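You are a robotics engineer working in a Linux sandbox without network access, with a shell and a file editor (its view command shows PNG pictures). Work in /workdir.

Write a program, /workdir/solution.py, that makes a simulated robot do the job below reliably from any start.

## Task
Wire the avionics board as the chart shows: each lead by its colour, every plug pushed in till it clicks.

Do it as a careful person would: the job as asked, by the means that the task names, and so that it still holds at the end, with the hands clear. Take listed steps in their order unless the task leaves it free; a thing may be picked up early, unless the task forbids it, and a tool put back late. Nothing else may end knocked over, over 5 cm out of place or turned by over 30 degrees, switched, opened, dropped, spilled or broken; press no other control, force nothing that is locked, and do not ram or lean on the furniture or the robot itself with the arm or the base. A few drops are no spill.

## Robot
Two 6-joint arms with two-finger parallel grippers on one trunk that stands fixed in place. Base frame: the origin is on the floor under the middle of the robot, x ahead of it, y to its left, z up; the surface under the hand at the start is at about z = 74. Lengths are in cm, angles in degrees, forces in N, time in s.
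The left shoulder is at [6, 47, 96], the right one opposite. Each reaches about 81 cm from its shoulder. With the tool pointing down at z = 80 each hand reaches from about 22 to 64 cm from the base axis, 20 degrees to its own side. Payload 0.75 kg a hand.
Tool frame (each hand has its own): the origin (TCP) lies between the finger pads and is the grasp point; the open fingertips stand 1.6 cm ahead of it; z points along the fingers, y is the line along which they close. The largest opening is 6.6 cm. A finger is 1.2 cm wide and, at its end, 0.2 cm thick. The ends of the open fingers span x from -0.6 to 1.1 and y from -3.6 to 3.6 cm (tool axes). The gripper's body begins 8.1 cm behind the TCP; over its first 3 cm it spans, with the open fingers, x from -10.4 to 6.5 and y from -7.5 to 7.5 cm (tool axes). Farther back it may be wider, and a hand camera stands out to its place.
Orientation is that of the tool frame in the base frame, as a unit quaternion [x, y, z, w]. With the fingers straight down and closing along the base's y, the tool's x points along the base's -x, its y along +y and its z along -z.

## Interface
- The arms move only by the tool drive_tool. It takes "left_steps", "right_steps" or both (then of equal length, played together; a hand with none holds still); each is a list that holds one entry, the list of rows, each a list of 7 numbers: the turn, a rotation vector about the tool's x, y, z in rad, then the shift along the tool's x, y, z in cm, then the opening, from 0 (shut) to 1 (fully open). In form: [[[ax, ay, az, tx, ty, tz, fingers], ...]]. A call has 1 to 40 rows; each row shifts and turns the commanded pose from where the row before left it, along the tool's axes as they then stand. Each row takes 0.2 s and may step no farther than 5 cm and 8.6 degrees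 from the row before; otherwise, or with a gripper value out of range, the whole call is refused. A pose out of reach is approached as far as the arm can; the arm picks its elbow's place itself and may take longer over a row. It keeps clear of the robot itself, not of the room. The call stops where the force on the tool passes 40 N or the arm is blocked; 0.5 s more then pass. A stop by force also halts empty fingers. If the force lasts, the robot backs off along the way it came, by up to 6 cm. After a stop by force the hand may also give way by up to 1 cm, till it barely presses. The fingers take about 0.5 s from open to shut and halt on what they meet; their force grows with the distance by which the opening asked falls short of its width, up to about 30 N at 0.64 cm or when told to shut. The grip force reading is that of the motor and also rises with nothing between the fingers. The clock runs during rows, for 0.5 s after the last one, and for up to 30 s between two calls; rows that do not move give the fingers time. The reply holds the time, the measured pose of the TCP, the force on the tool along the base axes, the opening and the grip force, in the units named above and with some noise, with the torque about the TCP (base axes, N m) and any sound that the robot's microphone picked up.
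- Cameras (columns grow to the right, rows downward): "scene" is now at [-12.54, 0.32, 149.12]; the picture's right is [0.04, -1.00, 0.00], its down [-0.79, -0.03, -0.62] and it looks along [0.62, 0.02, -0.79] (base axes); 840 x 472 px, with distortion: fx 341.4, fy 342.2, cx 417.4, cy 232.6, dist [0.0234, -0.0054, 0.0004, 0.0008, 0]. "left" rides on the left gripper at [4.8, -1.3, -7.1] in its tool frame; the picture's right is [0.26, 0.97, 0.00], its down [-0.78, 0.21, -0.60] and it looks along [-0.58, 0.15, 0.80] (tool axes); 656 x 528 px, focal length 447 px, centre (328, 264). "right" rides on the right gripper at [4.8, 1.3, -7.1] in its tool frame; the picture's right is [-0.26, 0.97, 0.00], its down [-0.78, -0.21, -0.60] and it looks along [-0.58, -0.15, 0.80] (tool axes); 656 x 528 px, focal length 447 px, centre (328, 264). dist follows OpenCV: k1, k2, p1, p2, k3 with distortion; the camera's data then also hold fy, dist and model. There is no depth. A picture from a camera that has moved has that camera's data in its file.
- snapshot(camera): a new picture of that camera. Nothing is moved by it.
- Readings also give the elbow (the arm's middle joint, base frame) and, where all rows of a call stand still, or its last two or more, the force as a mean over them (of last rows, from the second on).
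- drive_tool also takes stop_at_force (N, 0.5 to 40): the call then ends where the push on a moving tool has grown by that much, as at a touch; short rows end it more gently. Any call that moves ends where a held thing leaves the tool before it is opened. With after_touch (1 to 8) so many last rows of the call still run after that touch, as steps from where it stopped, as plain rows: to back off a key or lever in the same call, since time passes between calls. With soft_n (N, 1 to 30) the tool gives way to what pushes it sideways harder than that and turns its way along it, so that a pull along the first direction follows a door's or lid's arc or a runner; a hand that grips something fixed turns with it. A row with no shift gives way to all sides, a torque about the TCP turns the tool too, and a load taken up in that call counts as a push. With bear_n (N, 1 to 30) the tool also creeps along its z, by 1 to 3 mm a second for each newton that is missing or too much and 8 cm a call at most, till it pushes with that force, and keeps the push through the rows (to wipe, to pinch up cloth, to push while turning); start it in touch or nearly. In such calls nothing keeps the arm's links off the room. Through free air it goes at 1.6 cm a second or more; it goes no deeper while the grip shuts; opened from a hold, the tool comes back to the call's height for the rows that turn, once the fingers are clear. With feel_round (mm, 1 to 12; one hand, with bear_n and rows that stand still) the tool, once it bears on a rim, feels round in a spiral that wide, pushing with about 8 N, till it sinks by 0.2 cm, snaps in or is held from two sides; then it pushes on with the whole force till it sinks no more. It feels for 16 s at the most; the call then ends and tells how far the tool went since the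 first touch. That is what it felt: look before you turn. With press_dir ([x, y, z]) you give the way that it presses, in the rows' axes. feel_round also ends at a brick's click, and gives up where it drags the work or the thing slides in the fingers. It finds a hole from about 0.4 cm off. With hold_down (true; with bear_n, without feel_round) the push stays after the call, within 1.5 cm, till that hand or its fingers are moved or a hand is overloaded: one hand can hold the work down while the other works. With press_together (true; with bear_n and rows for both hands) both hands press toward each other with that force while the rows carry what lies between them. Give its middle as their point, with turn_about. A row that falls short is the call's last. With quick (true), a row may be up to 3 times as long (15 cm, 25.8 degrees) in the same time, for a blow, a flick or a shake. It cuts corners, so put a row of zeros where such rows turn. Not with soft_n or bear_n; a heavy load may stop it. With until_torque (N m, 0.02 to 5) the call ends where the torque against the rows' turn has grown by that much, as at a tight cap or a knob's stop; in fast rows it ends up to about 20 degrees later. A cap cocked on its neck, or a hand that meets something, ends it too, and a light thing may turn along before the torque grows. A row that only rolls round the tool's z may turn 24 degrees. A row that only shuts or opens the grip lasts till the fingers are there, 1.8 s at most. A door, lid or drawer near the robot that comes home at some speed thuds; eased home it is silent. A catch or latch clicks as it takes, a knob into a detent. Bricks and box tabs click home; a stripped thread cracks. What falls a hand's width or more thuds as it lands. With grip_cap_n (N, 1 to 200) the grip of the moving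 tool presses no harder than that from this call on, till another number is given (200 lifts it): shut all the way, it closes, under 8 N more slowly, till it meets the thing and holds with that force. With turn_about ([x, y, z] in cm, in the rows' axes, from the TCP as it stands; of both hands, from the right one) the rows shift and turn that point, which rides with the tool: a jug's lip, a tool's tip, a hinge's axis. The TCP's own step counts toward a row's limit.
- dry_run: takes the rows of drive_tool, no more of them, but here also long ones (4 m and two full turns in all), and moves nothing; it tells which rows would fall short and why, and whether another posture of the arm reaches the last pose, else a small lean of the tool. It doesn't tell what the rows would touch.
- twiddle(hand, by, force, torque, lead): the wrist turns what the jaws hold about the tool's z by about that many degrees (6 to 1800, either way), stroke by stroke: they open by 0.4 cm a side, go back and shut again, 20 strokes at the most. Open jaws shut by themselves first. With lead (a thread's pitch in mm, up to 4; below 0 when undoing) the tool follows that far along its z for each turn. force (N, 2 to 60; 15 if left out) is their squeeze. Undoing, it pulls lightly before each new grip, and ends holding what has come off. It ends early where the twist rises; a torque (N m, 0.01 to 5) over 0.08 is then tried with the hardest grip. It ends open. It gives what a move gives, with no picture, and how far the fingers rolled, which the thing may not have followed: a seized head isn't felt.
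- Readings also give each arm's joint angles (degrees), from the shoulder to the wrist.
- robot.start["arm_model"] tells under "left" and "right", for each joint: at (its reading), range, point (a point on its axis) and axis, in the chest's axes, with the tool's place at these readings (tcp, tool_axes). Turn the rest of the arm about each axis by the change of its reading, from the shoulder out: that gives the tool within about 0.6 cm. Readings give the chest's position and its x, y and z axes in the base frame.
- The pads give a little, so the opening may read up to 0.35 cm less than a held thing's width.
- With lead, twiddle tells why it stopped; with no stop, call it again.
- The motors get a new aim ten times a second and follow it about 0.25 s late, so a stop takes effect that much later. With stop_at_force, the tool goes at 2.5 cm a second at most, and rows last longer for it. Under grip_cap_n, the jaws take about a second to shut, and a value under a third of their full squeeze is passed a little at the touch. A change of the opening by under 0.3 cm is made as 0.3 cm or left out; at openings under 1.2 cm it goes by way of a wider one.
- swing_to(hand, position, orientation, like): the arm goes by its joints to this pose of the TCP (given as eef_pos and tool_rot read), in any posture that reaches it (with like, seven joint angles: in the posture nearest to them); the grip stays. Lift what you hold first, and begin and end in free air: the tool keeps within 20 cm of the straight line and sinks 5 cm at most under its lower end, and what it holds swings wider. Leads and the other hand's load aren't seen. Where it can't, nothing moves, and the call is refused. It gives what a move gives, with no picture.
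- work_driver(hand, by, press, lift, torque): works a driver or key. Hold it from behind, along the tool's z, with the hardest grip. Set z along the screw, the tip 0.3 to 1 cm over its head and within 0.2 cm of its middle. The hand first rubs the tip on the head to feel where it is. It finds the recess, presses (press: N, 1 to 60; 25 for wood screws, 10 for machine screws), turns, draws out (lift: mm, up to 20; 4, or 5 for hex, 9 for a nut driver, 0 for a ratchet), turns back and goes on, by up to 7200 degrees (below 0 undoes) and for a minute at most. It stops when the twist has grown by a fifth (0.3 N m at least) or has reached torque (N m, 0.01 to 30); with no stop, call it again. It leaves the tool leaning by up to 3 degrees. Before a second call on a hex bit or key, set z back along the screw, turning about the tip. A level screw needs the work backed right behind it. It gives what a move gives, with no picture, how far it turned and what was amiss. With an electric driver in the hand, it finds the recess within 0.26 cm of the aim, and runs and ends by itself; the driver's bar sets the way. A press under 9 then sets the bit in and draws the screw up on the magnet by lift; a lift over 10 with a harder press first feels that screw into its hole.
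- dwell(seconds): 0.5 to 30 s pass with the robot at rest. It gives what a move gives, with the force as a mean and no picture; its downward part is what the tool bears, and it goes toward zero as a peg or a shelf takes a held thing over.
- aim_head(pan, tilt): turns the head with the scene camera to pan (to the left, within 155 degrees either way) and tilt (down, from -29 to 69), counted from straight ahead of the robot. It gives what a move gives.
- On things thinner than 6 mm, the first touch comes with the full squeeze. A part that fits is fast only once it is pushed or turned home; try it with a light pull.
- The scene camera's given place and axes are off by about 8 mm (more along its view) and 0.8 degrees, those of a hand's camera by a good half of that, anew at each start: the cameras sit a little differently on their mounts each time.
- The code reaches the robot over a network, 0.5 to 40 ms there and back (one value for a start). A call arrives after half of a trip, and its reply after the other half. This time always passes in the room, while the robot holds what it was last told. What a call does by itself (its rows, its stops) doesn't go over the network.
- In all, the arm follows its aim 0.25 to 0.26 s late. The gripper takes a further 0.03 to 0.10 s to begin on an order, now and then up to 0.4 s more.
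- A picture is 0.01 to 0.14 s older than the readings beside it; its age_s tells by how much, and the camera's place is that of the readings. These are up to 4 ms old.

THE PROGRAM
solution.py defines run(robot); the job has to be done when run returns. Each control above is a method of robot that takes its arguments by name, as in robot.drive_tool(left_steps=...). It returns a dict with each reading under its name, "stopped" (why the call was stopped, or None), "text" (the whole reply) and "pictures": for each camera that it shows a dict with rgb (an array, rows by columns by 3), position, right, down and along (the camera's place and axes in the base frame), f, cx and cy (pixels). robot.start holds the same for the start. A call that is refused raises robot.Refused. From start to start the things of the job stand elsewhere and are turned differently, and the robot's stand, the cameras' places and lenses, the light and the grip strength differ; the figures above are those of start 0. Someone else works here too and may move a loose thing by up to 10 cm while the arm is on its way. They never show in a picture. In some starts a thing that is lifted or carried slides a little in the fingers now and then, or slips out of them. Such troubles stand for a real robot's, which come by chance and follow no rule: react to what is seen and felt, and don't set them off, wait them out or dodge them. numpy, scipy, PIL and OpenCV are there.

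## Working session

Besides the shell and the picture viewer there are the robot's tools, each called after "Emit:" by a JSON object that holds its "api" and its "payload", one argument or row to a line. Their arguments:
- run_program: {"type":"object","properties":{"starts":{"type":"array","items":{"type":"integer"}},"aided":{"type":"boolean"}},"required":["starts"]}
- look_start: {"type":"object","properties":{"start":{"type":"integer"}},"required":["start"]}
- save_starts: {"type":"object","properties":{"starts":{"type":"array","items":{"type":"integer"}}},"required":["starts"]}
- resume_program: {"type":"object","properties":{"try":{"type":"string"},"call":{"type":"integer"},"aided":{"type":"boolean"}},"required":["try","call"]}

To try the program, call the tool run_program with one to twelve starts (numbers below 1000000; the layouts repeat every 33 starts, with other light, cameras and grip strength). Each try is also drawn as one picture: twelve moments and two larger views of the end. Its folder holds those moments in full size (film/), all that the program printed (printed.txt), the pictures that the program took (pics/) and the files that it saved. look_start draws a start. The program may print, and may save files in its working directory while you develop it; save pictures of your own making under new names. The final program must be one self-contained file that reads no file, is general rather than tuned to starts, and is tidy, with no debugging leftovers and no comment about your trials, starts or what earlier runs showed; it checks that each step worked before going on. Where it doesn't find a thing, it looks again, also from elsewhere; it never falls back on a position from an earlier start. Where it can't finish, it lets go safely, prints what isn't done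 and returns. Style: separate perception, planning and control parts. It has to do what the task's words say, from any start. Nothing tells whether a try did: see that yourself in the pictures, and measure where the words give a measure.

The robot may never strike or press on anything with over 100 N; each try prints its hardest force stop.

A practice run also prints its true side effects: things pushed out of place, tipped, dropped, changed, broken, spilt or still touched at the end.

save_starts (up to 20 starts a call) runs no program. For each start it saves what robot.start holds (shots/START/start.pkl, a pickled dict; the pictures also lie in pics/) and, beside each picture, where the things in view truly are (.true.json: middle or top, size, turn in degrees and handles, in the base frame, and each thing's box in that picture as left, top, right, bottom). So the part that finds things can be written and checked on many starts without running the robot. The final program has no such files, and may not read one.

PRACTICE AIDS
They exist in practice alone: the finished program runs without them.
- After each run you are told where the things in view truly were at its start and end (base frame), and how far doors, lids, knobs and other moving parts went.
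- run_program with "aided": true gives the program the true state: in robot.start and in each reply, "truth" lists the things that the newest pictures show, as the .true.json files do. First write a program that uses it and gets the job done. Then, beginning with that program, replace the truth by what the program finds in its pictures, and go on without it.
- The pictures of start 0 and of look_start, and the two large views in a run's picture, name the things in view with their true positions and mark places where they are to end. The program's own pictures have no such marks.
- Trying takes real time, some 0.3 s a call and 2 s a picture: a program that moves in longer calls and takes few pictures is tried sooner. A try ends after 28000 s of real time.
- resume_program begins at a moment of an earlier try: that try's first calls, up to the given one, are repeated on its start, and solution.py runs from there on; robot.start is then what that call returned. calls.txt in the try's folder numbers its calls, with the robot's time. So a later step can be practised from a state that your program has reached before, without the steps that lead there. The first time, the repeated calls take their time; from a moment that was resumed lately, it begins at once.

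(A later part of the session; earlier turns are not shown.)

```bash
cd /workdir && for f in src/0*.py src/[a-d]_*.py; do echo "#### $f"; cat $f; done
```

```text
#### src/0_head.py
"""Wires the avionics board with two arms.

One hand lifts a lead by a plug, the other takes the end that then hangs free, and both plugs are pushed
home from above. The hand cameras calibrate the arms on the board's sockets and measure every plug.
"""
from dataclasses import dataclass, replace
from itertools import permutations, product

import cv2
import numpy as np
from scipy.spatial.transform import Rotation
#### src/a_geometry.py

# =============================================================================
# Geometry (cm, radians unless a name says degrees; poses are 4 x 4 matrices)
# =============================================================================

UP = np.array([0.0, 0.0, 1.0])


def first(option):
    return option[0]


def unit(v):
    return v / np.maximum(np.linalg.norm(v, axis=-1, keepdims=True), 1e-9)


def rotation(rotvec):
    return cv2.Rodrigues(np.asarray(rotvec, float))[0]


def rotvec_of(R):
    return Rotation.from_matrix(R).as_rotvec()


def pose(R=None, p=(0, 0, 0)):
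    T = np.eye(4)
    if R is not None:
        T[:3, :3] = R
    T[:3, 3] = p
    return T


def inverse(T):
    return pose(T[:3, :3].T, -T[:3, :3].T @ T[:3, 3])


def carry(T, points):
    """Points given in frame T, in T's parent frame."""
    return np.asarray(points, float) @ T[:3, :3].T + T[:3, 3]


def nudged(T, twist):
    """T shifted by twist[:3] and turned by twist[3:], along its own axes."""
    return T @ pose(rotation(twist[3:6]), twist[:3])


def twist_between(A, B):
    D = inverse(A) @ B
    return np.r_[D[:3, 3], rotvec_of(D[:3, :3])]


def shifted(T, offset):
    return pose(T[:3, :3], T[:3, 3] + offset)


def blend(A, B, share):
    return nudged(A, share * twist_between(A, B))


def heading(azimuth_deg):
    a = np.radians(azimuth_deg)
    return np.array([np.cos(a), np.sin(a), 0.0])


def azimuth_of(v):
    return np.degrees(np.arctan2(v[1], v[0]))


def angle_between(a, b):
    return np.degrees(np.arccos(np.clip(unit(a) @ unit(b), -1, 1)))


def frame_along(z, y_hint):
    """Axes with the given z, and y as near to the hint as may be."""
    z = unit(np.asarray(z, float))
    x = unit(np.cross(y_hint, z))
    return np.column_stack([x, np.cross(z, x), z])


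def tool_axes(azimuth_deg, tilt_deg):
    """Fingers down and closing across the azimuth, their tips swung towards it by the tilt."""
    t = np.radians(tilt_deg)
    return frame_along(heading(azimuth_deg) * np.sin(t) - UP * np.cos(t), heading(azimuth_deg + 90))


def spread(shift, turn_deg):
    """Covariance of a twist from standard deviations (one or three of each)."""
    return np.diag(np.r_[np.broadcast_to(shift, 3), np.radians(np.broadcast_to(turn_deg, 3))] ** 2)


class Chain:
    """The six moving joints of an arm."""

    def __init__(self, model, chest):
        self.moving = [i for i, (low, high) in enumerate(model["range"]) if high > low]
        self.zero = np.radians(model["at"])[self.moving]
        self.limits = np.radians(model["range"])[self.moving]
        self.points = carry(chest, np.array(model["point"])[self.moving])
        self.axes = unit(np.array(model["axis"])[self.moving] @ chest[:3, :3].T)
        axes = Rotation.from_matrix(np.transpose(model["tool_axes"])).as_matrix()
        self.tool = chest @ pose(axes, model["tcp"])
        self.shoulder = self.points[1]

    def links(self, q):
        """Tool pose, and each joint's point and axis."""
        R, t = np.eye(3), np.zeros(3)
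        points, axes = np.empty((6, 3)), np.empty((6, 3))
        for i, turn in enumerate(q - self.zero):
            points[i], axes[i] = R @ self.points[i] + t, R @ self.axes[i]
            R = R @ rotation(self.axes[i] * turn)
            t = points[i] - R @ self.points[i]
        return pose(R, t) @ self.tool, points, axes

    def forward(self, q):
        return self.links(q)[0]

    def jacobian(self, q):
        """Tool pose, and the tool's twist in base axes for each joint."""
        T, points, axes = self.links(q)
        return T, np.vstack([np.cross(axes, T[:3, 3] - points).T, axes.T])

    def posture(self, goal):
        """Joint angles for a tool pose with the elbow up and the wrist bent forward, or None beyond reach."""
        upper, fore = self.points[2] - self.shoulder, self.points[4] - self.points[2]
        wrist = carry(goal @ inverse(self.tool), self.points[4]) - self.shoulder
        a, b, c = (np.linalg.norm(v) for v in (upper, fore, wrist))
        if not 15 < c < a + b:
            return None
        ahead = unit((upper + fore) * [1, 1, 0])
        rise = np.arcsin(wrist[2] / c)
        upper_turn = rise + np.arccos((a * a + c * c - b * b) / (2 * a * c)) - np.arctan2(upper[2], upper @ ahead)
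        fore_turn = rise - np.arccos((b * b + c * c - a * a) / (2 * b * c)) - np.arctan2(fore[2], fore @ ahead)
        senses = np.sign([self.axes[0, 2], *np.cross(self.axes[1:3], ahead)[:, 2]])
        turns = senses * [np.radians(azimuth_of(wrist) - azimuth_of(ahead)), upper_turn, fore_turn - upper_turn]
        arm = np.linalg.multi_dot([rotation(axis * turn) for axis, turn in zip(self.axes, turns)])
        basis = np.column_stack([self.axes[3], self.axes[4], np.cross(self.axes[3], self.axes[4])])
        M = basis.T @ arm.T @ goal[:3, :3] @ self.tool[:3, :3].T @ rotation(self.axes[4] * self.zero[4]) @ basis
        bend = np.arccos(np.clip(M[0, 0], -1, 1)) - self.zero[4]
        q = self.zero + np.r_[turns, np.arctan2(M[1, 0], -M[2, 0]), bend, np.arctan2(M[0, 1], M[0, 2])]
        return (q + np.pi) % (2 * np.pi) - np.pi

    def between(self, start, end, shares, lift=0.0):
        """Joint angles on the way: the wrist's joints turn evenly and the tool goes straight, or in an arch."""
        a, b = self.forward(start)[:3, 3], self.forward(end)[:3, 3]
        path, bend = [], np.zeros(6)
        for share in shares:
            q = start + share * (end - start)
            for _ in range(3):
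                T, J = self.jacobian(q + bend)
                J, miss = J[:3, :3], a + share * (b - a) + lift * np.sin(np.pi * share) ** 0.7 * UP - T[:3, 3]
                bend[:3] += np.clip(np.linalg.solve(J.T @ J + 2 * np.eye(3), J.T @ miss), -0.2, 0.2)
            path.append(q + bend)
        return path

    def solve(self, goal, q):
        """Joint angles for a tool pose, near q."""
        q, weight = np.array(q), np.array([1, 1, 1, 20, 20, 20.0])
        for _ in range(20):
            T, J = self.jacobian(q)
            miss = weight * np.r_[goal[:3, 3] - T[:3, 3], rotvec_of(goal[:3, :3] @ T[:3, :3].T)]
            if np.abs(miss).max() < 2e-3:
                break
            J = J * weight[:, None]
            step = np.linalg.solve(J.T @ J + 0.05 * np.eye(6), J.T @ miss)
            q += step * min(1.0, 0.4 / np.abs(step).max())
        return q
#### src/b_models.py

# =============================================================================
# What the things of the job and the gripper are like
# =============================================================================

SIDES = ("left", "right")
OTHER = {"left": "right", "right": "left"}
OUTWARD = {"left": 1, "right": -1}

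# The board's frame lies in the plane of the sockets, amid the flight controller's; x points away from the robot.
SOCKETS = {
    "CH1": (2, 4.8), "CH2": (2, 1.6), "CH3": (2, -1.6), "CH4": (2, -4.8),
    "RADIO": (-2, 4.8), "SERVO V": (-2, 1.6), "LOGIC V": (-2, -1.6), "SENSOR": (-2, -4.8),
    "AILERON": (7, 15), "ELEVATOR": (7, 5), "RUDDER": (7, -5), "FLAP": (7, -15),
    "5 V": (-8.4, 2.6), "6 V": (-8.4, -2.6), "RECEIVER": (-7.6, 15), "TILT SENSOR": (-7.6, -15),
}
SOCKET_HEIGHT, PLATE_DEPTH, PLATE_HALF = 3.2, 2.1, (11.6, 20.4)
# Each module's top: middle, half size and colour.
MODULES = [
    ((-0.3, 0), (4.1, 7.2), (150, 186, 157)), ((-8.4, 0), (2.2, 5), (197, 191, 170)),
    ((-7.65, 15), (2.25, 3), (175, 164, 194)), ((-7.65, -15), (2.25, 3), (167, 190, 211)),
    *(((6.7, y), (1.8, 2.4), (197, 198, 195)) for y in (15, 5, -5, -15)),
]
USUAL_TABLE_Z = 74.0
CORD_LENGTH, CORD_WIDTH, BODY_LENGTH, RELIEF_LENGTH = 23.0, 0.35, 2.6, 0.9


def floor_depth(board, place):
    """How far under the sockets' plane a thing comes to lie at a place."""
    at = carry(inverse(board), place)[:2]
    if any((abs(at - middle) < size).all() for middle, size, _ in MODULES):
        return 0
    return PLATE_DEPTH if (abs(at) < PLATE_HALF).all() else SOCKET_HEIGHT


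def ring(radius, z):
    turn = np.linspace(0, 2 * np.pi, 20, endpoint=False)
    return np.column_stack([radius * np.cos(turn), radius * np.sin(turn), np.full(20, z)])


def slab(half_x, half_y, z):
    return np.array([(x, y, z) for x in (-half_x, half_x) for y in (-half_y, half_y)], float)


class Plug:
    """A kind of plug. Its frame is on the shoulder that meets the socket; z runs to the tip, y along its width."""

    def __init__(self, thickness, width, pin_thickness, pin_width, pin_length):
        self.thickness, self.width, self.pin_length = thickness, width, pin_length
        self.round = thickness == width
        r, back = width / 2, -BODY_LENGTH
        if self.round:
            body = [ring(r - 0.04, 0), ring(r, -0.05), ring(r, back + 0.25), ring(r - 0.1, back)]
            pin = [ring(pin_width / 2, 0), ring(pin_width / 2, pin_length - 0.35), ring(pin_width / 4, pin_length)]
        else:
            body = [slab(thickness / 2 - x, r - y, z) for inset, x, y in ((0, .1, .1), (.1, 0, .1), (.1, .1, 0))
                    for z in (-inset, back + inset)]
            pin = [slab(pin_thickness / 2, pin_width / 2, z) for z in (0, pin_length - 0.3)]
            pin.append(slab(pin_thickness / 4, pin_width / 2, pin_length))
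        relief = [ring(0.35, back), ring(0.25, back - RELIEF_LENGTH)]
        self.parts = [np.vstack(part) for part in (body, relief, pin)]
        self.tip = np.array([0, 0, pin_length])


JACK, BARREL, USB = Plug(1.2, 1.2, 0.35, 0.35, 1.4), Plug(1.2, 1.2, 0.55, 0.55, 1.0), Plug(1.0, 1.7, 0.45, 1.22, 0.9)
MIDDLE = np.array([0, 0, -BODY_LENGTH / 2])
CORD_END = np.array([0, 0, -BODY_LENGTH - RELIEF_LENGTH])


@dataclass(frozen=True)
class Lead:
    colour: str
    plug: Plug
    sockets: tuple


# The chart, in an order that leaves the way to each socket free: the far row first.
CHART = (
    Lead("orange", JACK, ("CH3", "ELEVATOR")), Lead("green", JACK, ("CH2", "RUDDER")),
    Lead("yellow", JACK, ("CH1", "AILERON")), Lead("blue", JACK, ("CH4", "FLAP")),
    Lead("white", USB, ("RADIO", "RECEIVER")), Lead("purple", USB, ("SENSOR", "TILT SENSOR")),
    Lead("red", BARREL, ("SERVO V", "6 V")), Lead("black", BARREL, ("LOGIC V", "5 V")),
)
# Hue and its tolerance in degrees, and the least saturation.
HUES = {"red": (1, 11, 0.42), "orange": (24, 9, 0.55), "yellow": (50, 11, 0.5), "green": (140, 20, 0.47),
        "blue": (219, 18, 0.45), "purple": (270, 20, 0.36)}

FULL_GAP = 6.6
# Sections of a finger along the tool's z: its span in x, and in y from the gripping plane outward.
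FINGER = ((1.71, (-0.23, 0.78), (0.01, 0.2)), (-2.0, (-1.56, 1.48), (0.38, 1.96)), (-5.2, (-3.0, 2.6), (0.7, 3.3)))


def finger_parts(gap, first=0):
    """The two fingers between a section and the next, as convex parts in the tool's frame."""
    return [np.array([(x, sign * (gap / 2 + y), z) for z, xs, ys in FINGER[first:first + 2] for x in xs for y in ys])
            for sign in (1, -1)]


def gripper_balls(side, gap):
    """The gripper as rows of centre (tool frame) and radius."""
    edges = ((1.55, -0.1, 0.63, 0.1, 0.17), (0.9, -0.25, 0.65, 0.3, 0.3), (0.1, -0.4, 0.65, 0.55, 0.45),
             (-0.9, -0.55, 0.65, 0.85, 0.65), (-2.1, -0.8, 0.7, 1.15, 0.85), (-3.6, -1.4, 1.3, 1.1, 1.0),
             (-5.2, -2.0, 2.0, 1.1, 1.1), (-6.7, -1.8, 1.4, 1.1, 1.1))
    fingers = [(x, sign * (gap / 2 + y), z, r) for z, *xs, y, r in edges for x in xs for sign in (1, -1)]
    rail = [(x, y, -8.6, 1.6) for x in (-1.5, 0.3) for y in np.linspace(-6.1, 6.1, 7)]
    camera = [(5.4, -1.3 * OUTWARD[side], -8.0, 1.4), (3.2, -1.3 * OUTWARD[side], -8.8, 1.0)]
    housing = [(x, y, z, 1.7) for x, z in ((-10.1, -11.7), (-7.7, -12.6)) for y in (-0.9, 0.9)]
    wrist = [(-4.8, 0, -12.5, 2.0), (0, 0, -12, 3.2), (0, 0, -15.5, 3.2), (0, 0, -19.5, 3.4)]
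    return np.array(fingers + rail + camera + housing + wrist)
#### src/c_picture.py

# =============================================================================
# Perception: pictures and outlines
# =============================================================================

def ramp(x, low, high):
    """0 at low, 1 at high, linear between."""
    return np.clip((x - low) / (high - low), 0, 1)


class Picture:
    """A colour-balanced picture with its lens and its camera's best known pose."""

    def __init__(self, data, gains=(1, 1, 1)):
        rgb = data["rgb"].astype(np.float32) * np.float32(gains)
        self.focal = float(data["f"])
        self.centre = np.array([data["cx"], data["cy"]]) - 0.5
        if "dist" in data:
            lens = np.array([[self.focal, 0, data["cx"]], [0, data.get("fy", self.focal), data["cy"]], [0, 0, 1]])
            ideal = np.array([[self.focal, 0, data["cx"]], [0, self.focal, data["cy"]], [0, 0, 1]])
            rgb = cv2.undistort(rgb, lens, np.array(data["dist"], float), None, ideal)
        self.rgb = cv2.GaussianBlur(rgb, (0, 0), 0.7)
        self.size = np.array(rgb.shape[1::-1])
        axes = np.column_stack([data["right"], data["down"], data["along"]])
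        self.pose = pose(Rotation.from_matrix(axes).as_matrix(), data["position"])
        self.hidden = np.zeros(rgb.shape[:2], np.uint8)

    def pixels(self, seen):
        """Pixels of points in the camera's frame."""
        return self.focal * seen[..., :2] / np.maximum(seen[..., 2:], 0.5) + self.centre

    def project(self, points):
        return self.pixels(carry(inverse(self.pose), points))

    def rays(self, pixels):
        flat = (np.asarray(pixels, float) - self.centre) / self.focal
        return unit(np.concatenate([flat, np.ones_like(flat[..., :1])], -1)) @ self.pose[:3, :3].T

    def on_level(self, pixels, z):
        """Where the pixels' rays meet a level plane."""
        rays, eye = self.rays(pixels), self.pose[:3, 3]
        return eye + rays * (z - eye[2]) / np.minimum(rays[..., 2:], -1e-3)

    def shows(self, pixels, margin=3):
        inside = ((pixels > margin) & (pixels < self.size - 1 - margin)).all(-1)
        return inside & (lookup(self.hidden, pixels) == 0)

    def slopes(self, T, points):
        """Pixels of an object's points, and their change with a twist of its pose T in the camera's frame."""
        seen = carry(T, points)
        depth = np.maximum(seen[:, 2], 0.5)
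        lens = np.zeros((len(seen), 2, 3))
        lens[:, 0, 0] = lens[:, 1, 1] = 1
        lens[:, :, 2] = -seen[:, :2] / depth[:, None]
        shift = self.focal / depth[:, None, None] * lens @ T[:3, :3]
        return self.pixels(seen), np.concatenate([shift, np.cross(points[:, None], shift)], 2)


def lookup(image, pixels):
< truncated lines 350-397 >
...return [colours[:, margin + k:margin + k + len(offsets)] for k in (-int(2 * distance), int(2 * distance))]

    inner, outer = beside(2)
    across = outer - inner
    contrast = np.linalg.norm(across, axis=2)
    slope = np.einsum("psc,psc->ps", np.subtract(*beside(0.5)), -across) / (contrast + 1e-3)
    rating = np.maximum(belongs(inner, outer), 0.9 * belongs(*beside(depth)))
    peak = np.zeros_like(slope, bool)
    peak[:, 1:-1] = (slope[:, 1:-1] >= slope[:, :-2]) & (slope[:, 1:-1] > slope[:, 2:])
    score = peak * np.sqrt(np.maximum(slope, 0)) * rating * np.exp(-0.7 * (offsets / reach) ** 2)
    rows, best = np.arange(len(pixels)), np.clip(score.argmax(1), 1, len(offsets) - 2)
    before, at, after = (slope[rows, best + k] for k in (-1, 0, 1))
    fine = np.clip(0.25 * (after - before) / np.maximum(2 * at - before - after, 1e-3), -0.3, 0.3)
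    clear = (score[rows, best] > 0) * ramp(contrast[rows, best], 7, 25) * ramp(rating[rows, best], 0.1, 0.5)
    return offsets[best] + fine, clear


def fit_outline(picture, parts, prior, covariance, belongs, reaches, start, usable=None, depth=2):
    """Pose in the camera's frame that lays an object's outline on the picture's edges.

    Gives the pose, its covariance, and the share of each part's visible outline that lies on an edge.
    """
    T, bias = start, 0.0
    pull = np.zeros((7, 7))
    pull[:6, :6], pull[6, 6] = np.linalg.inv(covariance), 1 / 0.4 ** 2
    for reach in reaches:
        points, normals, part = outline(picture, parts, T)
        pixels = picture.pixels(carry(T, points))
        keep = picture.shows(pixels) & (True if usable is None else usable(points))
        if keep.sum() < 8:
            return T, covariance, np.zeros(len(parts))
        points, normals, part, pixels = points[keep], normals[keep], part[keep], pixels[keep]
        offsets, clear = find_edges(picture, pixels, normals, reach, lambda a, b: belongs(a, b, part[:, None]), depth)
        edges = np.sum(pixels * normals, 1) + offsets
        for tolerance in np.maximum(reach * np.array([0.7, 0.4, 0.25, 0.2]), 0.7):
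            pixels, slopes = picture.slopes(T, points)
            misses = edges - np.sum(pixels * normals, 1) - bias
            J = np.c_[np.einsum("pd,pdk->pk", normals, slopes), np.ones(len(misses))]
            weights = clear / (1 + (misses / tolerance) ** 2) ** 2 / (1.5 * tolerance) ** 2
            information = J.T * weights @ J + pull
            step = np.linalg.solve(information, J.T @ (weights * misses) + pull @ np.r_[twist_between(T, prior), -bias])
            T, bias = nudged(T, step), bias + step[6]
    agrees = clear * (np.abs(misses) < 1.5)
    support = np.array([agrees[part == i].sum() / max(3, np.sum(part == i)) for i in range(len(parts))])
    return T, np.linalg.inv(information)[:6, :6], support
#### src/d_plugs.py

# =============================================================================
# Perception: plugs
# =============================================================================

def likeness(rgb, colour):
    """How like a lead's colour each pixel is, 0 to 1."""
    red, green, blue = rgb[..., 0], rgb[..., 1], rgb[..., 2]
    value = np.maximum(np.maximum(red, green), blue)
    chroma = value - np.minimum(np.minimum(red, green), blue)
    saturation = chroma / (value + 6)
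    if colour == "white":
        return ramp(saturation, 0.26, 0.16) * np.interp(value, (38, 62, 130), (0, 0.65, 1))
    if colour == "black":
        return ramp(value, 85, 55) * ramp(chroma, 20, 11)
    hue, tolerance, least = HUES[colour]
    turn = np.degrees(np.arctan2((green - blue) * 0.866, red - (green + blue) / 2)) - hue
    return ramp(np.abs((turn + 180) % 360 - 180), 1.4 * tolerance, 0.7 * tolerance) * ramp(saturation, least - 0.08, least + 0.04)


def edge_rating(inner, outer, contrast=1.0):
    """How well an edge suits a lead, from the likeness on its two sides."""
    return np.maximum(ramp(inner - outer, 0.1, 0.6), 0.55 * inner * contrast)


@dataclass
class Sighting:
    """A plug's pose, with the covariance of a twist of it and a mark from 0 to 1 for how well it was seen."""
    pose: np.ndarray
    covariance: np.ndarray
    mark: float = 0.0

    @property
    def middle(self):
        return carry(self.pose, MIDDLE)


class EdgeMaps:
    """For each of 16 directions, where a shrunk picture has the edge of something in a lead's colour."""
    PAD = 64

    def __init__(self, picture, colour, scale):
        self.scale = scale
        rgb = cv2.resize(picture.rgb, None, fx=scale, fy=scale, interpolation=cv2.INTER_AREA)
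        hidden = cv2.resize(picture.hidden, rgb.shape[1::-1], interpolation=cv2.INTER_NEAREST) > 0
        like = likeness(rgb, colour).astype(np.float32)
        self.size = np.array(like.shape[::-1])
        self.inside, self.edges = self.padded(like, hidden, 0.6), []
        for turn in np.arange(16) * np.pi / 8:
            moves = [np.float32([[1, 0, d * np.cos(turn)], [0, 1, d * np.sin(turn)]]) for d in (1.5, -1.5)]
            (like_in, like_out), (rgb_in, rgb_out) = (
                [cv2.warpAffine(image, move, like.shape[::-1], borderMode=cv2.BORDER_REPLICATE) for move in moves]
                for image in (like, rgb))
            contrast = ramp(np.abs(rgb_in - rgb_out).sum(2), 12, 45)
            self.edges.append(self.padded(cv2.dilate(edge_rating(like_in, like_out, contrast) * contrast, None), hidden, 0.35))

    def padded(self, image, hidden, neutral):
        return np.pad(np.where(hidden, neutral, image).astype(np.float32), self.PAD, constant_values=neutral)

    def scores(self, picture, plug, T, low, high):
        """How well a plug that looks as at T fits with its middle at each pixel from low to high."""
        middle = picture.pixels(carry(T, MIDDLE))
        points, normals, part = outline(picture, plug.parts, T, 60)
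        points, normals = points[part < 2], normals[part < 2]
        directions = np.rint(np.arctan2(normals[:, 1], normals[:, 0]) * 8 / np.pi).astype(int) % 16
        core = [MIDDLE + 0.6 * (point - MIDDLE) for point in points[::3]]

        def mean(images, places):
            total = np.zeros((high - low)[::-1], np.float32)
            for image, pixel in zip(images, picture.pixels(carry(T, places))):
                x, y = low + self.PAD + np.clip(np.rint((pixel - middle) * self.scale).astype(int), -self.PAD, self.PAD)
                total += image[y:y + total.shape[0], x:x + total.shape[1]]
            return total / len(places)

        return mean([self.edges[k] for k in directions], points) * mean([self.inside] * len(core), core)


def search_plug(picture, lead, guesses, radius, count=3):
    """Rough poses (camera frame) where the picture shows a plug like one of the guesses, within radius of the first.

    For each of the best places it gives the few most likely turns.
    """
    middle = carry(guesses[0], MIDDLE)
    if middle[2] < 4:
        return []
    density = picture.focal / middle[2]
    maps = EdgeMaps(picture, lead.colour, min(1.0, 13 / density))
    centre, reach = picture.pixels(middle) * maps.scale, radius * density * maps.scale
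    low, high = (np.clip(centre + d, 0, maps.size).astype(int) for d in (-reach, reach + 1))
    if (high <= low).any():
        return []
    scores = np.array([maps.scores(picture, lead.plug, T, low, high) for T in guesses])
    turns, span, found = np.array([T[:3, :3].ravel() for T in guesses]), int(0.7 * density * maps.scale), []
    best = scores.max(0)
    for _ in range(count):
        if best.max() < 0.2:
            break
        place = np.array(np.unravel_index(best.argmax(), best.shape))
        (top, left), (bottom, right) = np.maximum(place - span, 0), place + span + 1
        near, least = scores[:, top:bottom, left:right].copy(), 0.7 * best.max()
        for _ in range(3):
            if near.max() < least:
                break
            k, y, x = np.unravel_index(near.argmax(), near.shape)
            was, pixel = carry(guesses[k], MIDDLE), (low + [left + x, top + y] + 0.5) / maps.scale - 0.5
            found.append(shifted(guesses[k], np.r_[(pixel - picture.centre) / picture.focal, 1] * was[2] - was))
            near[turns @ turns[k] > 1 + 2 * np.cos(0.4)] = 0
        cv2.circle(best, (int(place[1]), int(place[0])), 2 * span, 0, -1)
    return found


def cord_evidence(picture, lead, T):
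    """How clearly a cord of the lead's colour leaves a plug at T in the camera's frame, 0 to 1."""
    end, middle = carry(T, [CORD_END, MIDDLE])
    density, origin = picture.focal / end[2], picture.pixels(end) @ [1, 1j]
    ways = np.exp(1j * (np.angle(origin - picture.pixels(middle) @ [1, 1j]) + np.radians(np.arange(-60, 61, 6))))
    spots = [origin + density * ways[:, None] * (np.linspace(0.3, 1.8, 8) + 1j * aside) for aside in (0, 0.42, -0.42)]
    grids = [np.stack([spot.real, spot.imag], -1) for spot in spots]
    cord, *sides = (sample(picture.rgb, grid) for grid in grids)
    contrast = np.min([np.linalg.norm(cord - side, axis=2) for side in sides], 0)
    evidence = np.sqrt(likeness(cord, lead.colour)) * ramp(contrast, 6, 20)
    return np.where(picture.shows(grids[0]), evidence, 0.5).mean(1).max()


def fit_plug(picture, lead, prior, covariance, start):
    """Sighting in the camera's frame that comes of fitting the plug's outline from a rough pose."""
    def belongs(inner, outer, part):
        metal = 0.5 * ramp(np.ptp(inner, axis=-1) / (inner.max(-1) + 6), 0.4, 0.25)
        return np.where(part == 2, metal, edge_rating(likeness(inner, lead.colour), likeness(outer, lead.colour)))

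    density = picture.focal / carry(start, MIDDLE)[2]
    reaches = [max(3, round(density * size)) for size in (0.25, 0.15, 0.08)]
    T, covariance, support = fit_outline(picture, lead.plug.parts, prior, covariance, belongs, reaches, start,
                                         depth=int(np.clip(0.15 * density, 2, 7)))
    core = picture.pixels(carry(T, MIDDLE + 0.6 * (lead.plug.parts[0] - MIDDLE)))
    core = core[picture.shows(core)]
    filled = likeness(lookup(picture.rgb, core), lead.colour).mean() if len(core) > 3 else 0.0
    mark = np.r_[support, cord_evidence(picture, lead, T)] @ [0.5, 0.22, 0.08, 0.2] * ramp(filled, 0.2, 0.7)
    return Sighting(T, covariance, float(mark))


def turned_about_middle(T, rotvec):
    return T @ pose(None, MIDDLE) @ pose(rotation(rotvec)) @ pose(None, -MIDDLE)


def likely_poses(T, covariance):
    """Poses in the camera's frame that cover the looks which a plug may have, T first."""
    def steps(variance, step, most):
        count = min(most, int(2.2 * np.sqrt(variance) / step + 0.5))
        return step * np.array(sorted(range(-count, count + 1), key=abs))

    middle = carry(T, MIDDLE)
    sight = T[:3, :3].T @ unit(middle)
    level, crosswise, turning = unit(sight * [1, 1, 0]), unit(np.cross(sight, UP)), covariance[3:, 3:]
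    return [shifted(nudged(turned_about_middle(T, level * turn + crosswise * lean), np.r_[0, 0, 0, UP * roll]), middle * np.expm1(far))
            for far in steps(sight @ covariance[:3, :3] @ sight / (middle @ middle), 0.12, 2)
            for turn in steps(level @ turning @ level, 0.17, 4)
            for lean in steps(crosswise @ turning @ crosswise, 0.45, 2)
            for roll in steps(turning[2, 2], 0.5, 3)]


def find_plug(picture, lead, expected, widenings=(), least=0.45):
    """The best sighting of a plug near where it is expected, or None. The search is widened till the plug shows clearly."""
    prior, best = inverse(picture.pose) @ expected.pose, (least, None)
    for stage, widening in enumerate((0, *widenings)):
        covariance = expected.covariance + widening
        radius = 0.5 + 3 * np.sqrt(np.diag(covariance)[:3].max())
        free = np.r_[1, 1, 1, 1, 1, not lead.plug.round]
        for start in search_plug(picture, lead, likely_poses(prior, covariance * np.outer(free, free)), radius):
            seen = fit_plug(picture, lead, prior, covariance, start)
            miss = twist_between(prior, seen.pose)
            best = max(best, (seen.mark - 0.008 * miss @ np.linalg.solve(covariance, miss) - 0.05 * stage, seen), key=first)
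        if best[0] > 0.82:
            break
    return best[1] and Sighting(picture.pose @ best[1].pose, best[1].covariance, best[1].mark)


def lying_pose(middle, direction, on_edge):
    """Pose of a plug that lies level, flat or on its narrow side."""
    direction = unit(direction * [1, 1, 0])
    return pose(frame_along(direction, UP if on_edge else np.cross(direction, UP)), middle) @ pose(None, -MIDDLE)


def lies_on_edge(plug, T):
    return not plug.round and abs(T[2, 1]) > 0.7


def resting_place(picture, pixel, height, board):
    """Where a point is that shows at a pixel and lies at a height over a module, the plate or the table."""
    for depth in (0, PLATE_DEPTH, SOCKET_HEIGHT):
        place = picture.on_level(pixel, board[2, 3] - depth + height)
        if floor_depth(board, place) <= depth:
            return place


def lying_plugs(picture, lead, board):
    """All sightings of a lead's plugs that lie about, best first."""
    plug, to_camera = lead.plug, inverse(picture.pose)
    centre = picture.on_level(picture.centre, board[2, 3] - PLATE_DEPTH)
    guesses = [to_camera @ lying_pose(centre, heading(a), on_edge) for on_edge in {False, not plug.round} for a in range(0, 360, 10)]
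    fits, found = [], []
    for T in search_plug(picture, lead, guesses, 60, 8):
        rough = picture.pose @ T
        on_edge = lies_on_edge(plug, rough)
        middle = resting_place(picture, picture.pixels(carry(T, MIDDLE)), (plug.width if on_edge else plug.thickness) / 2, board)
        T = to_camera @ lying_pose(middle, rough[:3, 2], on_edge)
        seen = fit_plug(picture, lead, T, lying_doubt(on_edge, 0.4, 1, 10, 4), T)
        fits.append(Sighting(picture.pose @ seen.pose, seen.covariance, seen.mark - 0.04 * on_edge))
    for seen in sorted(fits, key=lambda sighting: -sighting.mark):
        if seen.mark > 0.62 and all(np.linalg.norm(seen.middle - other.middle) > 3 for other in found):
            found.append(seen)
    return found


def lying_doubt(on_edge, height, place, turn_deg, lean_deg):
    if on_edge:
        return spread((place, height, place), (lean_deg, turn_deg, lean_deg))
    return spread((height, place, place), (turn_deg, lean_deg, lean_deg))


def clutter(picture, lead, sighting):
    """How much of other leads lies where the fingers would come down beside a plug, 0 to 1."""
    along = unit(sighting.pose[:3, 2] * [1, 1, 0])
    offsets = np.linspace(0.1, 1.1, 9) + lead.plug.width / 2
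    points = [sighting.middle - 0.4 * UP + a * along + b * np.cross(along, UP)
              for a in np.linspace(-1.2, 1.2, 7) for b in np.r_[offsets, -offsets]]
    pixels = picture.project(points)
    colours = lookup(picture.rgb, pixels)
    others = np.max([likeness(colours, other.colour) for other in CHART if other is not lead], 0)
    return min(1.0, 8 * np.mean((others > 0.5) & picture.shows(pixels)))
```

```bash
cd /workdir && sed -n 55,112p src/c_picture.py; for f in src/e_*.py; do echo "#### $f"; cat $f; done
```

```text
        shift = self.focal / depth[:, None, None] * lens @ T[:3, :3]
        return self.pixels(seen), np.concatenate([shift, np.cross(points[:, None], shift)], 2)


def lookup(image, pixels):
    """Nearest pixels' values."""
    at = np.rint(pixels).astype(np.int32)
    return image[np.clip(at[..., 1], 0, image.shape[0] - 1), np.clip(at[..., 0], 0, image.shape[1] - 1)]


def sample(image, grid):
    """Interpolated values on a two-dimensional grid of pixels."""
    return cv2.remap(image, grid.astype(np.float32), None, cv2.INTER_LINEAR, borderMode=cv2.BORDER_REPLICATE)


def outline(picture, parts, T, count=110):
    """Points on the common outline of convex parts: place on the object, outward normal in the picture, part."""
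    rings = []
    for corners in parts:
        pixels = picture.pixels(carry(T, corners))
        order = cv2.convexHull(pixels.astype(np.float32), returnPoints=False).ravel()
        sides = np.roll(pixels[order], -1, 0) - pixels[order]
        normals = unit(sides[:, ::-1] * [1, -1])
        rings.append((corners[order], pixels[order], normals, np.linalg.norm(sides, axis=1)))
    step = max(2.0, sum(ring[3].sum() for ring in rings) / count)
    found = []
    for i, (corners, pixels, normals, lengths) in enumerate(rings):
        ends = np.cumsum(lengths)
        along = np.arange(step / 2, ends[-1], step)
        side = np.searchsorted(ends, along)
        share = 1 - (ends[side] - along) / lengths[side]
        points = corners[side] + share[:, None] * (np.roll(corners, -1, 0) - corners)[side]
        at = picture.pixels(carry(T, points))
        free = np.ones(len(at), bool)
        for j, (_, other, other_normals, _) in enumerate(rings):
            if j != i:
                free &= np.einsum("pkd,kd->pk", at[:, None] - other, other_normals).max(1) > 1.5
        found.append((points[free], normals[side][free], np.full(free.sum(), i)))
    return [np.concatenate(column) for column in zip(*found)]


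def find_edges(picture, pixels, normals, reach, belongs, depth):
    """Offset of the likeliest colour step along each normal, and how clear it is (0 to 1).

    belongs(inner, outer) rates the colours on the two sides of each step, up to depth pixels from it.
    """
    offsets, margin = np.arange(-reach, reach + 0.01, 0.5), 2 * depth
    grid = pixels[:, None] + np.arange(-reach - depth, reach + depth + 0.01, 0.5)[None, :, None] * normals[:, None]
    aside = 1.2 * (normals[:, ::-1] * [1, -1])[:, None]
    colours = sum(sample(picture.rgb, grid + k * aside) for k in (-1, 0, 1)) / 3

    def beside(distance):
        return [colours[:, margin + k:margin + k + len(offsets)] for k in (-int(2 * distance), int(2 * distance))]

    inner, outer = beside(2)
    across = outer - inner
    contrast = np.linalg.norm(across, axis=2)
    slope = np.einsum("psc,psc->ps", np.subtract(*beside(0.5)), -across) / (contrast + 1e-3)
#### src/e_board.py

# =============================================================================
# Perception: the board, the fingers, and the arms' calibration
# =============================================================================

def top_view(picture, z, corner, size, step):
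    """The picture laid onto a level plane; rows run along x and columns along y from the corner."""
    x, y = np.meshgrid(*(c + step * np.arange(s / step) for c, s in zip(corner, size)), indexing="ij")
    return sample(picture.rgb, picture.project(np.stack([x, y, np.full_like(x, z)], -1)))


def locate_board(picture, table_z):
    """The board's x, y and turn in a picture from afar, or None."""
    corner, step = np.array([10.0, -60.0]), 0.25
    view = top_view(picture, table_z + SOCKET_HEIGHT, corner, (70, 110), step).mean(2)
    half = np.array(PLATE_HALF) + 1
    x, y = np.meshgrid(*(np.arange(-h, h + 0.01, step) for h in half), indexing="ij")
    best = (0.5, None)
    for turn in np.radians(np.arange(-16, 16.1, 2)):
        along, across = x * np.cos(turn) + y * np.sin(turn), y * np.cos(turn) - x * np.sin(turn)
        tops = sum((abs(along - middle[0]) < size[0]) & (abs(across - middle[1]) < size[1]) for middle, size, _ in MODULES)
        match = cv2.matchTemplate(view, tops.astype(np.float32), cv2.TM_CCOEFF_NORMED)
        if match.max() > best[0]:
            best = (match.max(), np.r_[corner + half + step * np.array(np.unravel_index(match.argmax(), match.shape)), turn])
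    return best[1]


def locate_table(picture, table_z):
    """The y of the mat's right edge, where the wall stands."""
    red, green, blue = np.moveaxis(top_view(picture, table_z, (35, -90), (30, 60), 0.5), 2, 0)
    mat = np.flatnonzero(np.mean((green > 1.18 * red) & (green > blue), 0) > 0.2)
    return -90 + 0.5 * mat[0] if len(mat) else -60.0


def dark_spots(picture):
    """Pixels of the middles of dark, compact spots on light ground."""
    grey = picture.rgb.mean(2)
    ground = cv2.morphologyEx(grey, cv2.MORPH_CLOSE, cv2.getStructuringElement(cv2.MORPH_RECT, (33, 33)))
    count, labels, stats, middles = cv2.connectedComponentsWithStats(((grey < 0.62 * ground) & (ground > 85)).astype(np.uint8))
    spots = []
    for i in range(1, count):
        x, y, width, height, area = stats[i]
        if 9 < area < 2000 and picture.shows(np.array([[x, y], [x + width - 1, y + height - 1]]), 0).all():
            inside = np.argwhere(labels[y:y + height, x:x + width] == i)
            narrow, wide = np.linalg.eigvalsh(np.cov(inside.T) + np.eye(2) / 12)
            if area > 0.9 * 4 * np.pi * np.sqrt(narrow * wide) and narrow > max(0.9, 0.03 * wide):
                spots.append(middles[i])
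    return np.reshape(spots, (-1, 2))


def match_pattern(expected, spots, radius, tolerance):
    """Index pairs of expected pixels and spots that agree under one shift, small turn and small change of scale."""
    pattern, spots = expected @ [1, 1j], spots @ [1, 1j]
    changes = [scale * np.exp(1j * turn) for scale in (1, 0.94, 1.06) for turn in (0, -0.04, 0.04, -0.08, 0.08)]
    best, best_distances = 0, np.full((len(pattern), 1), np.inf)
    for i, j in np.argwhere(abs(pattern[:, None] - spots) < radius):
        for change in changes if radius > 4 * tolerance else [1]:
            distances = abs(((pattern - pattern[i]) * change + spots[j])[:, None] - spots)
            score = np.exp(-(distances.min(1) / tolerance) ** 2).sum() - 0.5 * abs(pattern[i] - spots[j]) / radius
            if score > best:
                best, best_distances = score, distances
    paired = np.flatnonzero(best_distances.min(1) < 1.3 * tolerance)
    return paired, best_distances.argmin(1)[paired]


def colour_gains(picture, board):
    """Gains for red, green and blue that give the modules' tops their own colours; None if too few show."""
    ratios = []
    for middle, size, colour in MODULES:
        pixels = picture.project(carry(board, [(middle[0] + size[0] * x, middle[1] + size[1] * y, 0)
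                                               for x in np.linspace(-0.7, 0.7, 5) for y in np.linspace(-0.7, 0.7, 5)]))
        seen = lookup(picture.rgb, pixels[picture.shows(pixels)])
        if len(seen) > 12 and np.median(seen, 0).max() < 250:
            ratio = colour / np.median(seen, 0)
            ratios.append(ratio / ratio.mean())
    return np.median(ratios, 0) if len(ratios) > 2 else None


def hide_fingers(picture, mount, gap):
    """Marks the pixels that a hand's own fingers cover."""
    for part in finger_parts(gap) + finger_parts(gap, 1):
        corners = np.clip(picture.pixels(carry(inverse(mount), part)), -2e4, 2e4)
        cv2.fillConvexPoly(picture.hidden, cv2.convexHull(corners.astype(np.int32)), 1)
    picture.hidden = cv2.dilate(picture.hidden, np.ones((7, 7), np.uint8))


def fit_fingers(picture, mount, gap):
    """The camera's pose on the tool and its covariance, from the fingertips' outline; None if they aren't clear."""
    def belongs(inner, outer, _):
        return ramp(inner.max(-1), 115, 80) * ramp(outer.mean(-1) - inner.mean(-1), 5, 25)

    def near_tip(points):
        return carry(mount, points)[:, 2] > -1.3

    parts, best = [carry(inverse(mount), part) for part in finger_parts(gap)], (0.7, None)
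    starts = product((0, -0.45, 0.45, -0.9, 0.9), (0, -0.45, 0.45, -0.9, 0.9), (0, -0.7, 0.7, -1.4, 1.4))
    for start in sorted(starts, key=lambda shift: np.linalg.norm(np.divide(shift, (1, 1, 1.6)))):
        T, covariance, support = fit_outline(picture, parts, np.eye(4), spread((0.4, 0.4, 0.7), 0.5), belongs,
                                             (30, 20, 12, 7, 4), pose(None, start), near_tip)
        if support.min() > best[0]:
            best = (support.min(), (mount @ inverse(T), covariance))
        if best[0] > 0.85:
            break
    return best[1]


class Calibration:
    """Kalman estimate of the board's pose and of how each hand truly lies beside its motors' readings.

    For each arm it holds the joints' offsets, their give under the arm's weight, a twist of the camera's
    mount, and a twist of the tool that holds only near the posture of the last look.
    """
    BOARD = slice(0, 4)
    BOARD_DOUBT = np.diag([2.5, 2.5, 0.3, np.radians(3)]) ** 2
    LOCAL_DOUBT = spread(0.12, 0.25)
    LOCAL_RANGE = np.radians(25)
    LEVERS = np.array([50, 45, 25, 8, 8, 3.0])

    def __init__(self, chains, mounts):
        self.chains, self.mounts = chains, dict(mounts)
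        self.last_look = {side: np.zeros(6) for side in SIDES}
        self.state, self.covariance = np.zeros(52), np.zeros((52, 52))
        for side in SIDES:
            offsets, give, mount, local = self.blocks(side)
            self.covariance[offsets, offsets] = np.diag(np.radians([1, 1, 1.2, 2.5, 2.5, 2.5]) ** 2)
            self.covariance[give, give] = np.diag(np.radians([0, 0.6, 0.6, 0.6, 0.6, 0.3]) ** 2)
            self.covariance[mount, mount], self.covariance[local, local] = spread(0.4, 0.5), self.LOCAL_DOUBT

    @staticmethod
    def blocks(side):
        first = 4 + 24 * SIDES.index(side)
        return [slice(first + 6 * k, first + 6 * k + 6) for k in range(4)]

    def restart(self, block, value, covariance):
        self.state[block], self.covariance[block], self.covariance[:, block] = value, 0, 0
        self.covariance[block, block] = covariance

    def place_board(self, x, y, z, turn):
        self.restart(self.BOARD, (x, y, z, turn), self.BOARD_DOUBT)

    def place_camera(self, side, mount, covariance):
        self.mounts[side] = mount
        self.restart(self.blocks(side)[2], 0, covariance + spread(0.03, 0.05))

    def board(self, state=None):
        x, y, z, turn = (self.state if state is None else state)[self.BOARD]
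        return pose(rotation(UP * turn), (x, y, z))

    def socket(self, name):
        return carry(self.board(), [*SOCKETS[name], 0])

    def mount(self, side, state=None):
        return nudged(self.mounts[side], (self.state if state is None else state)[self.blocks(side)[2]])

    def nearness(self, side, q):
        return np.exp(-np.sum(((q - self.last_look[side]) / self.LOCAL_RANGE) ** 2))

    def tool(self, side, q, state=None):
        """The tool's true pose at these readings."""
        offsets, give, _, local = ((self.state if state is None else state)[block] for block in self.blocks(side))
        T, points, axes = self.chains[side].links(q)
        load = np.cross(axes, carry(T, [-1.5, 0, -12]) - points)[:, 2] / self.LEVERS
        return nudged(self.chains[side].forward(q + offsets + give * load), local * self.nearness(side, q))

    def camera(self, side, q, state=None):
        return self.tool(side, q, state) @ self.mount(side, state)

    def readings_for(self, side, goal, q):
        """The readings near q that put the tool truly at the goal."""
        chain = self.chains[side]
        for _ in range(3):
            q = chain.solve(goal @ inverse(self.tool(side, q)) @ chain.forward(q), q)
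        return q

    def observe(self, side, q, picture, names, least):
        """Corrects the estimate by the named sockets in a picture, if enough of them show. Gives their number."""
        local, keep = self.blocks(side)[3], np.ones(len(self.state))
        keep[local] = self.nearness(side, q)
        self.state, self.covariance = self.state * keep, self.covariance * np.outer(keep, keep)
        self.covariance[local, local] += (1 - keep[local][0] ** 2) * self.LOCAL_DOUBT
        self.last_look[side] = q
        holes, spots = np.array([[*SOCKETS[name], 0] for name in names]).reshape(-1, 3), dark_spots(picture)

        def predict(state):
            seen = carry(inverse(self.camera(side, q, state)) @ self.board(state), holes)
            return picture.pixels(seen), seen[:, 2]

        def linearise(state):
            pixels, depths = predict(state)
            slopes = np.zeros((*pixels.shape, len(state)))
            for k in np.r_[self.BOARD, self.blocks(side)[0].start:local.stop]:
                slopes[..., k] = (predict(state + 1e-4 * (np.arange(len(state)) == k))[0] - pixels) / 1e-4
            return pixels, slopes, depths

        state, covariance, paired = self.state, self.covariance, []
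        for _ in range(3):
            pixels, slopes, depths = linearise(state)
            near = np.flatnonzero((depths > 4) & (abs(pixels - picture.centre) < picture.size / 2 + 60).all(1))
            if len(near) < least or len(spots) < least:
                return 0
            doubt = np.sqrt(np.median(np.einsum("pdk,kl,pdl->p", slopes[near], covariance, slopes[near])))
            tolerance = np.clip(0.3 * doubt + 3, 4, 12)
            paired, partners = match_pattern(pixels[near], spots, 3 * doubt + 5, tolerance)
            if len(paired) < least:
                return 0
            H = slopes[near[paired]].reshape(-1, len(state))
            misses = (spots[partners] - pixels[near[paired]]).ravel() + H @ (state - self.state)
            gain = self.covariance @ H.T @ np.linalg.inv(H @ self.covariance @ H.T + 1.2 ** 2 * np.eye(len(H)))
            state, covariance = self.state + gain @ misses, self.covariance - gain @ H @ self.covariance
        self.state, self.covariance = state, (covariance + covariance.T) / 2
        picture.pose = self.camera(side, q)
        return len(paired)
```

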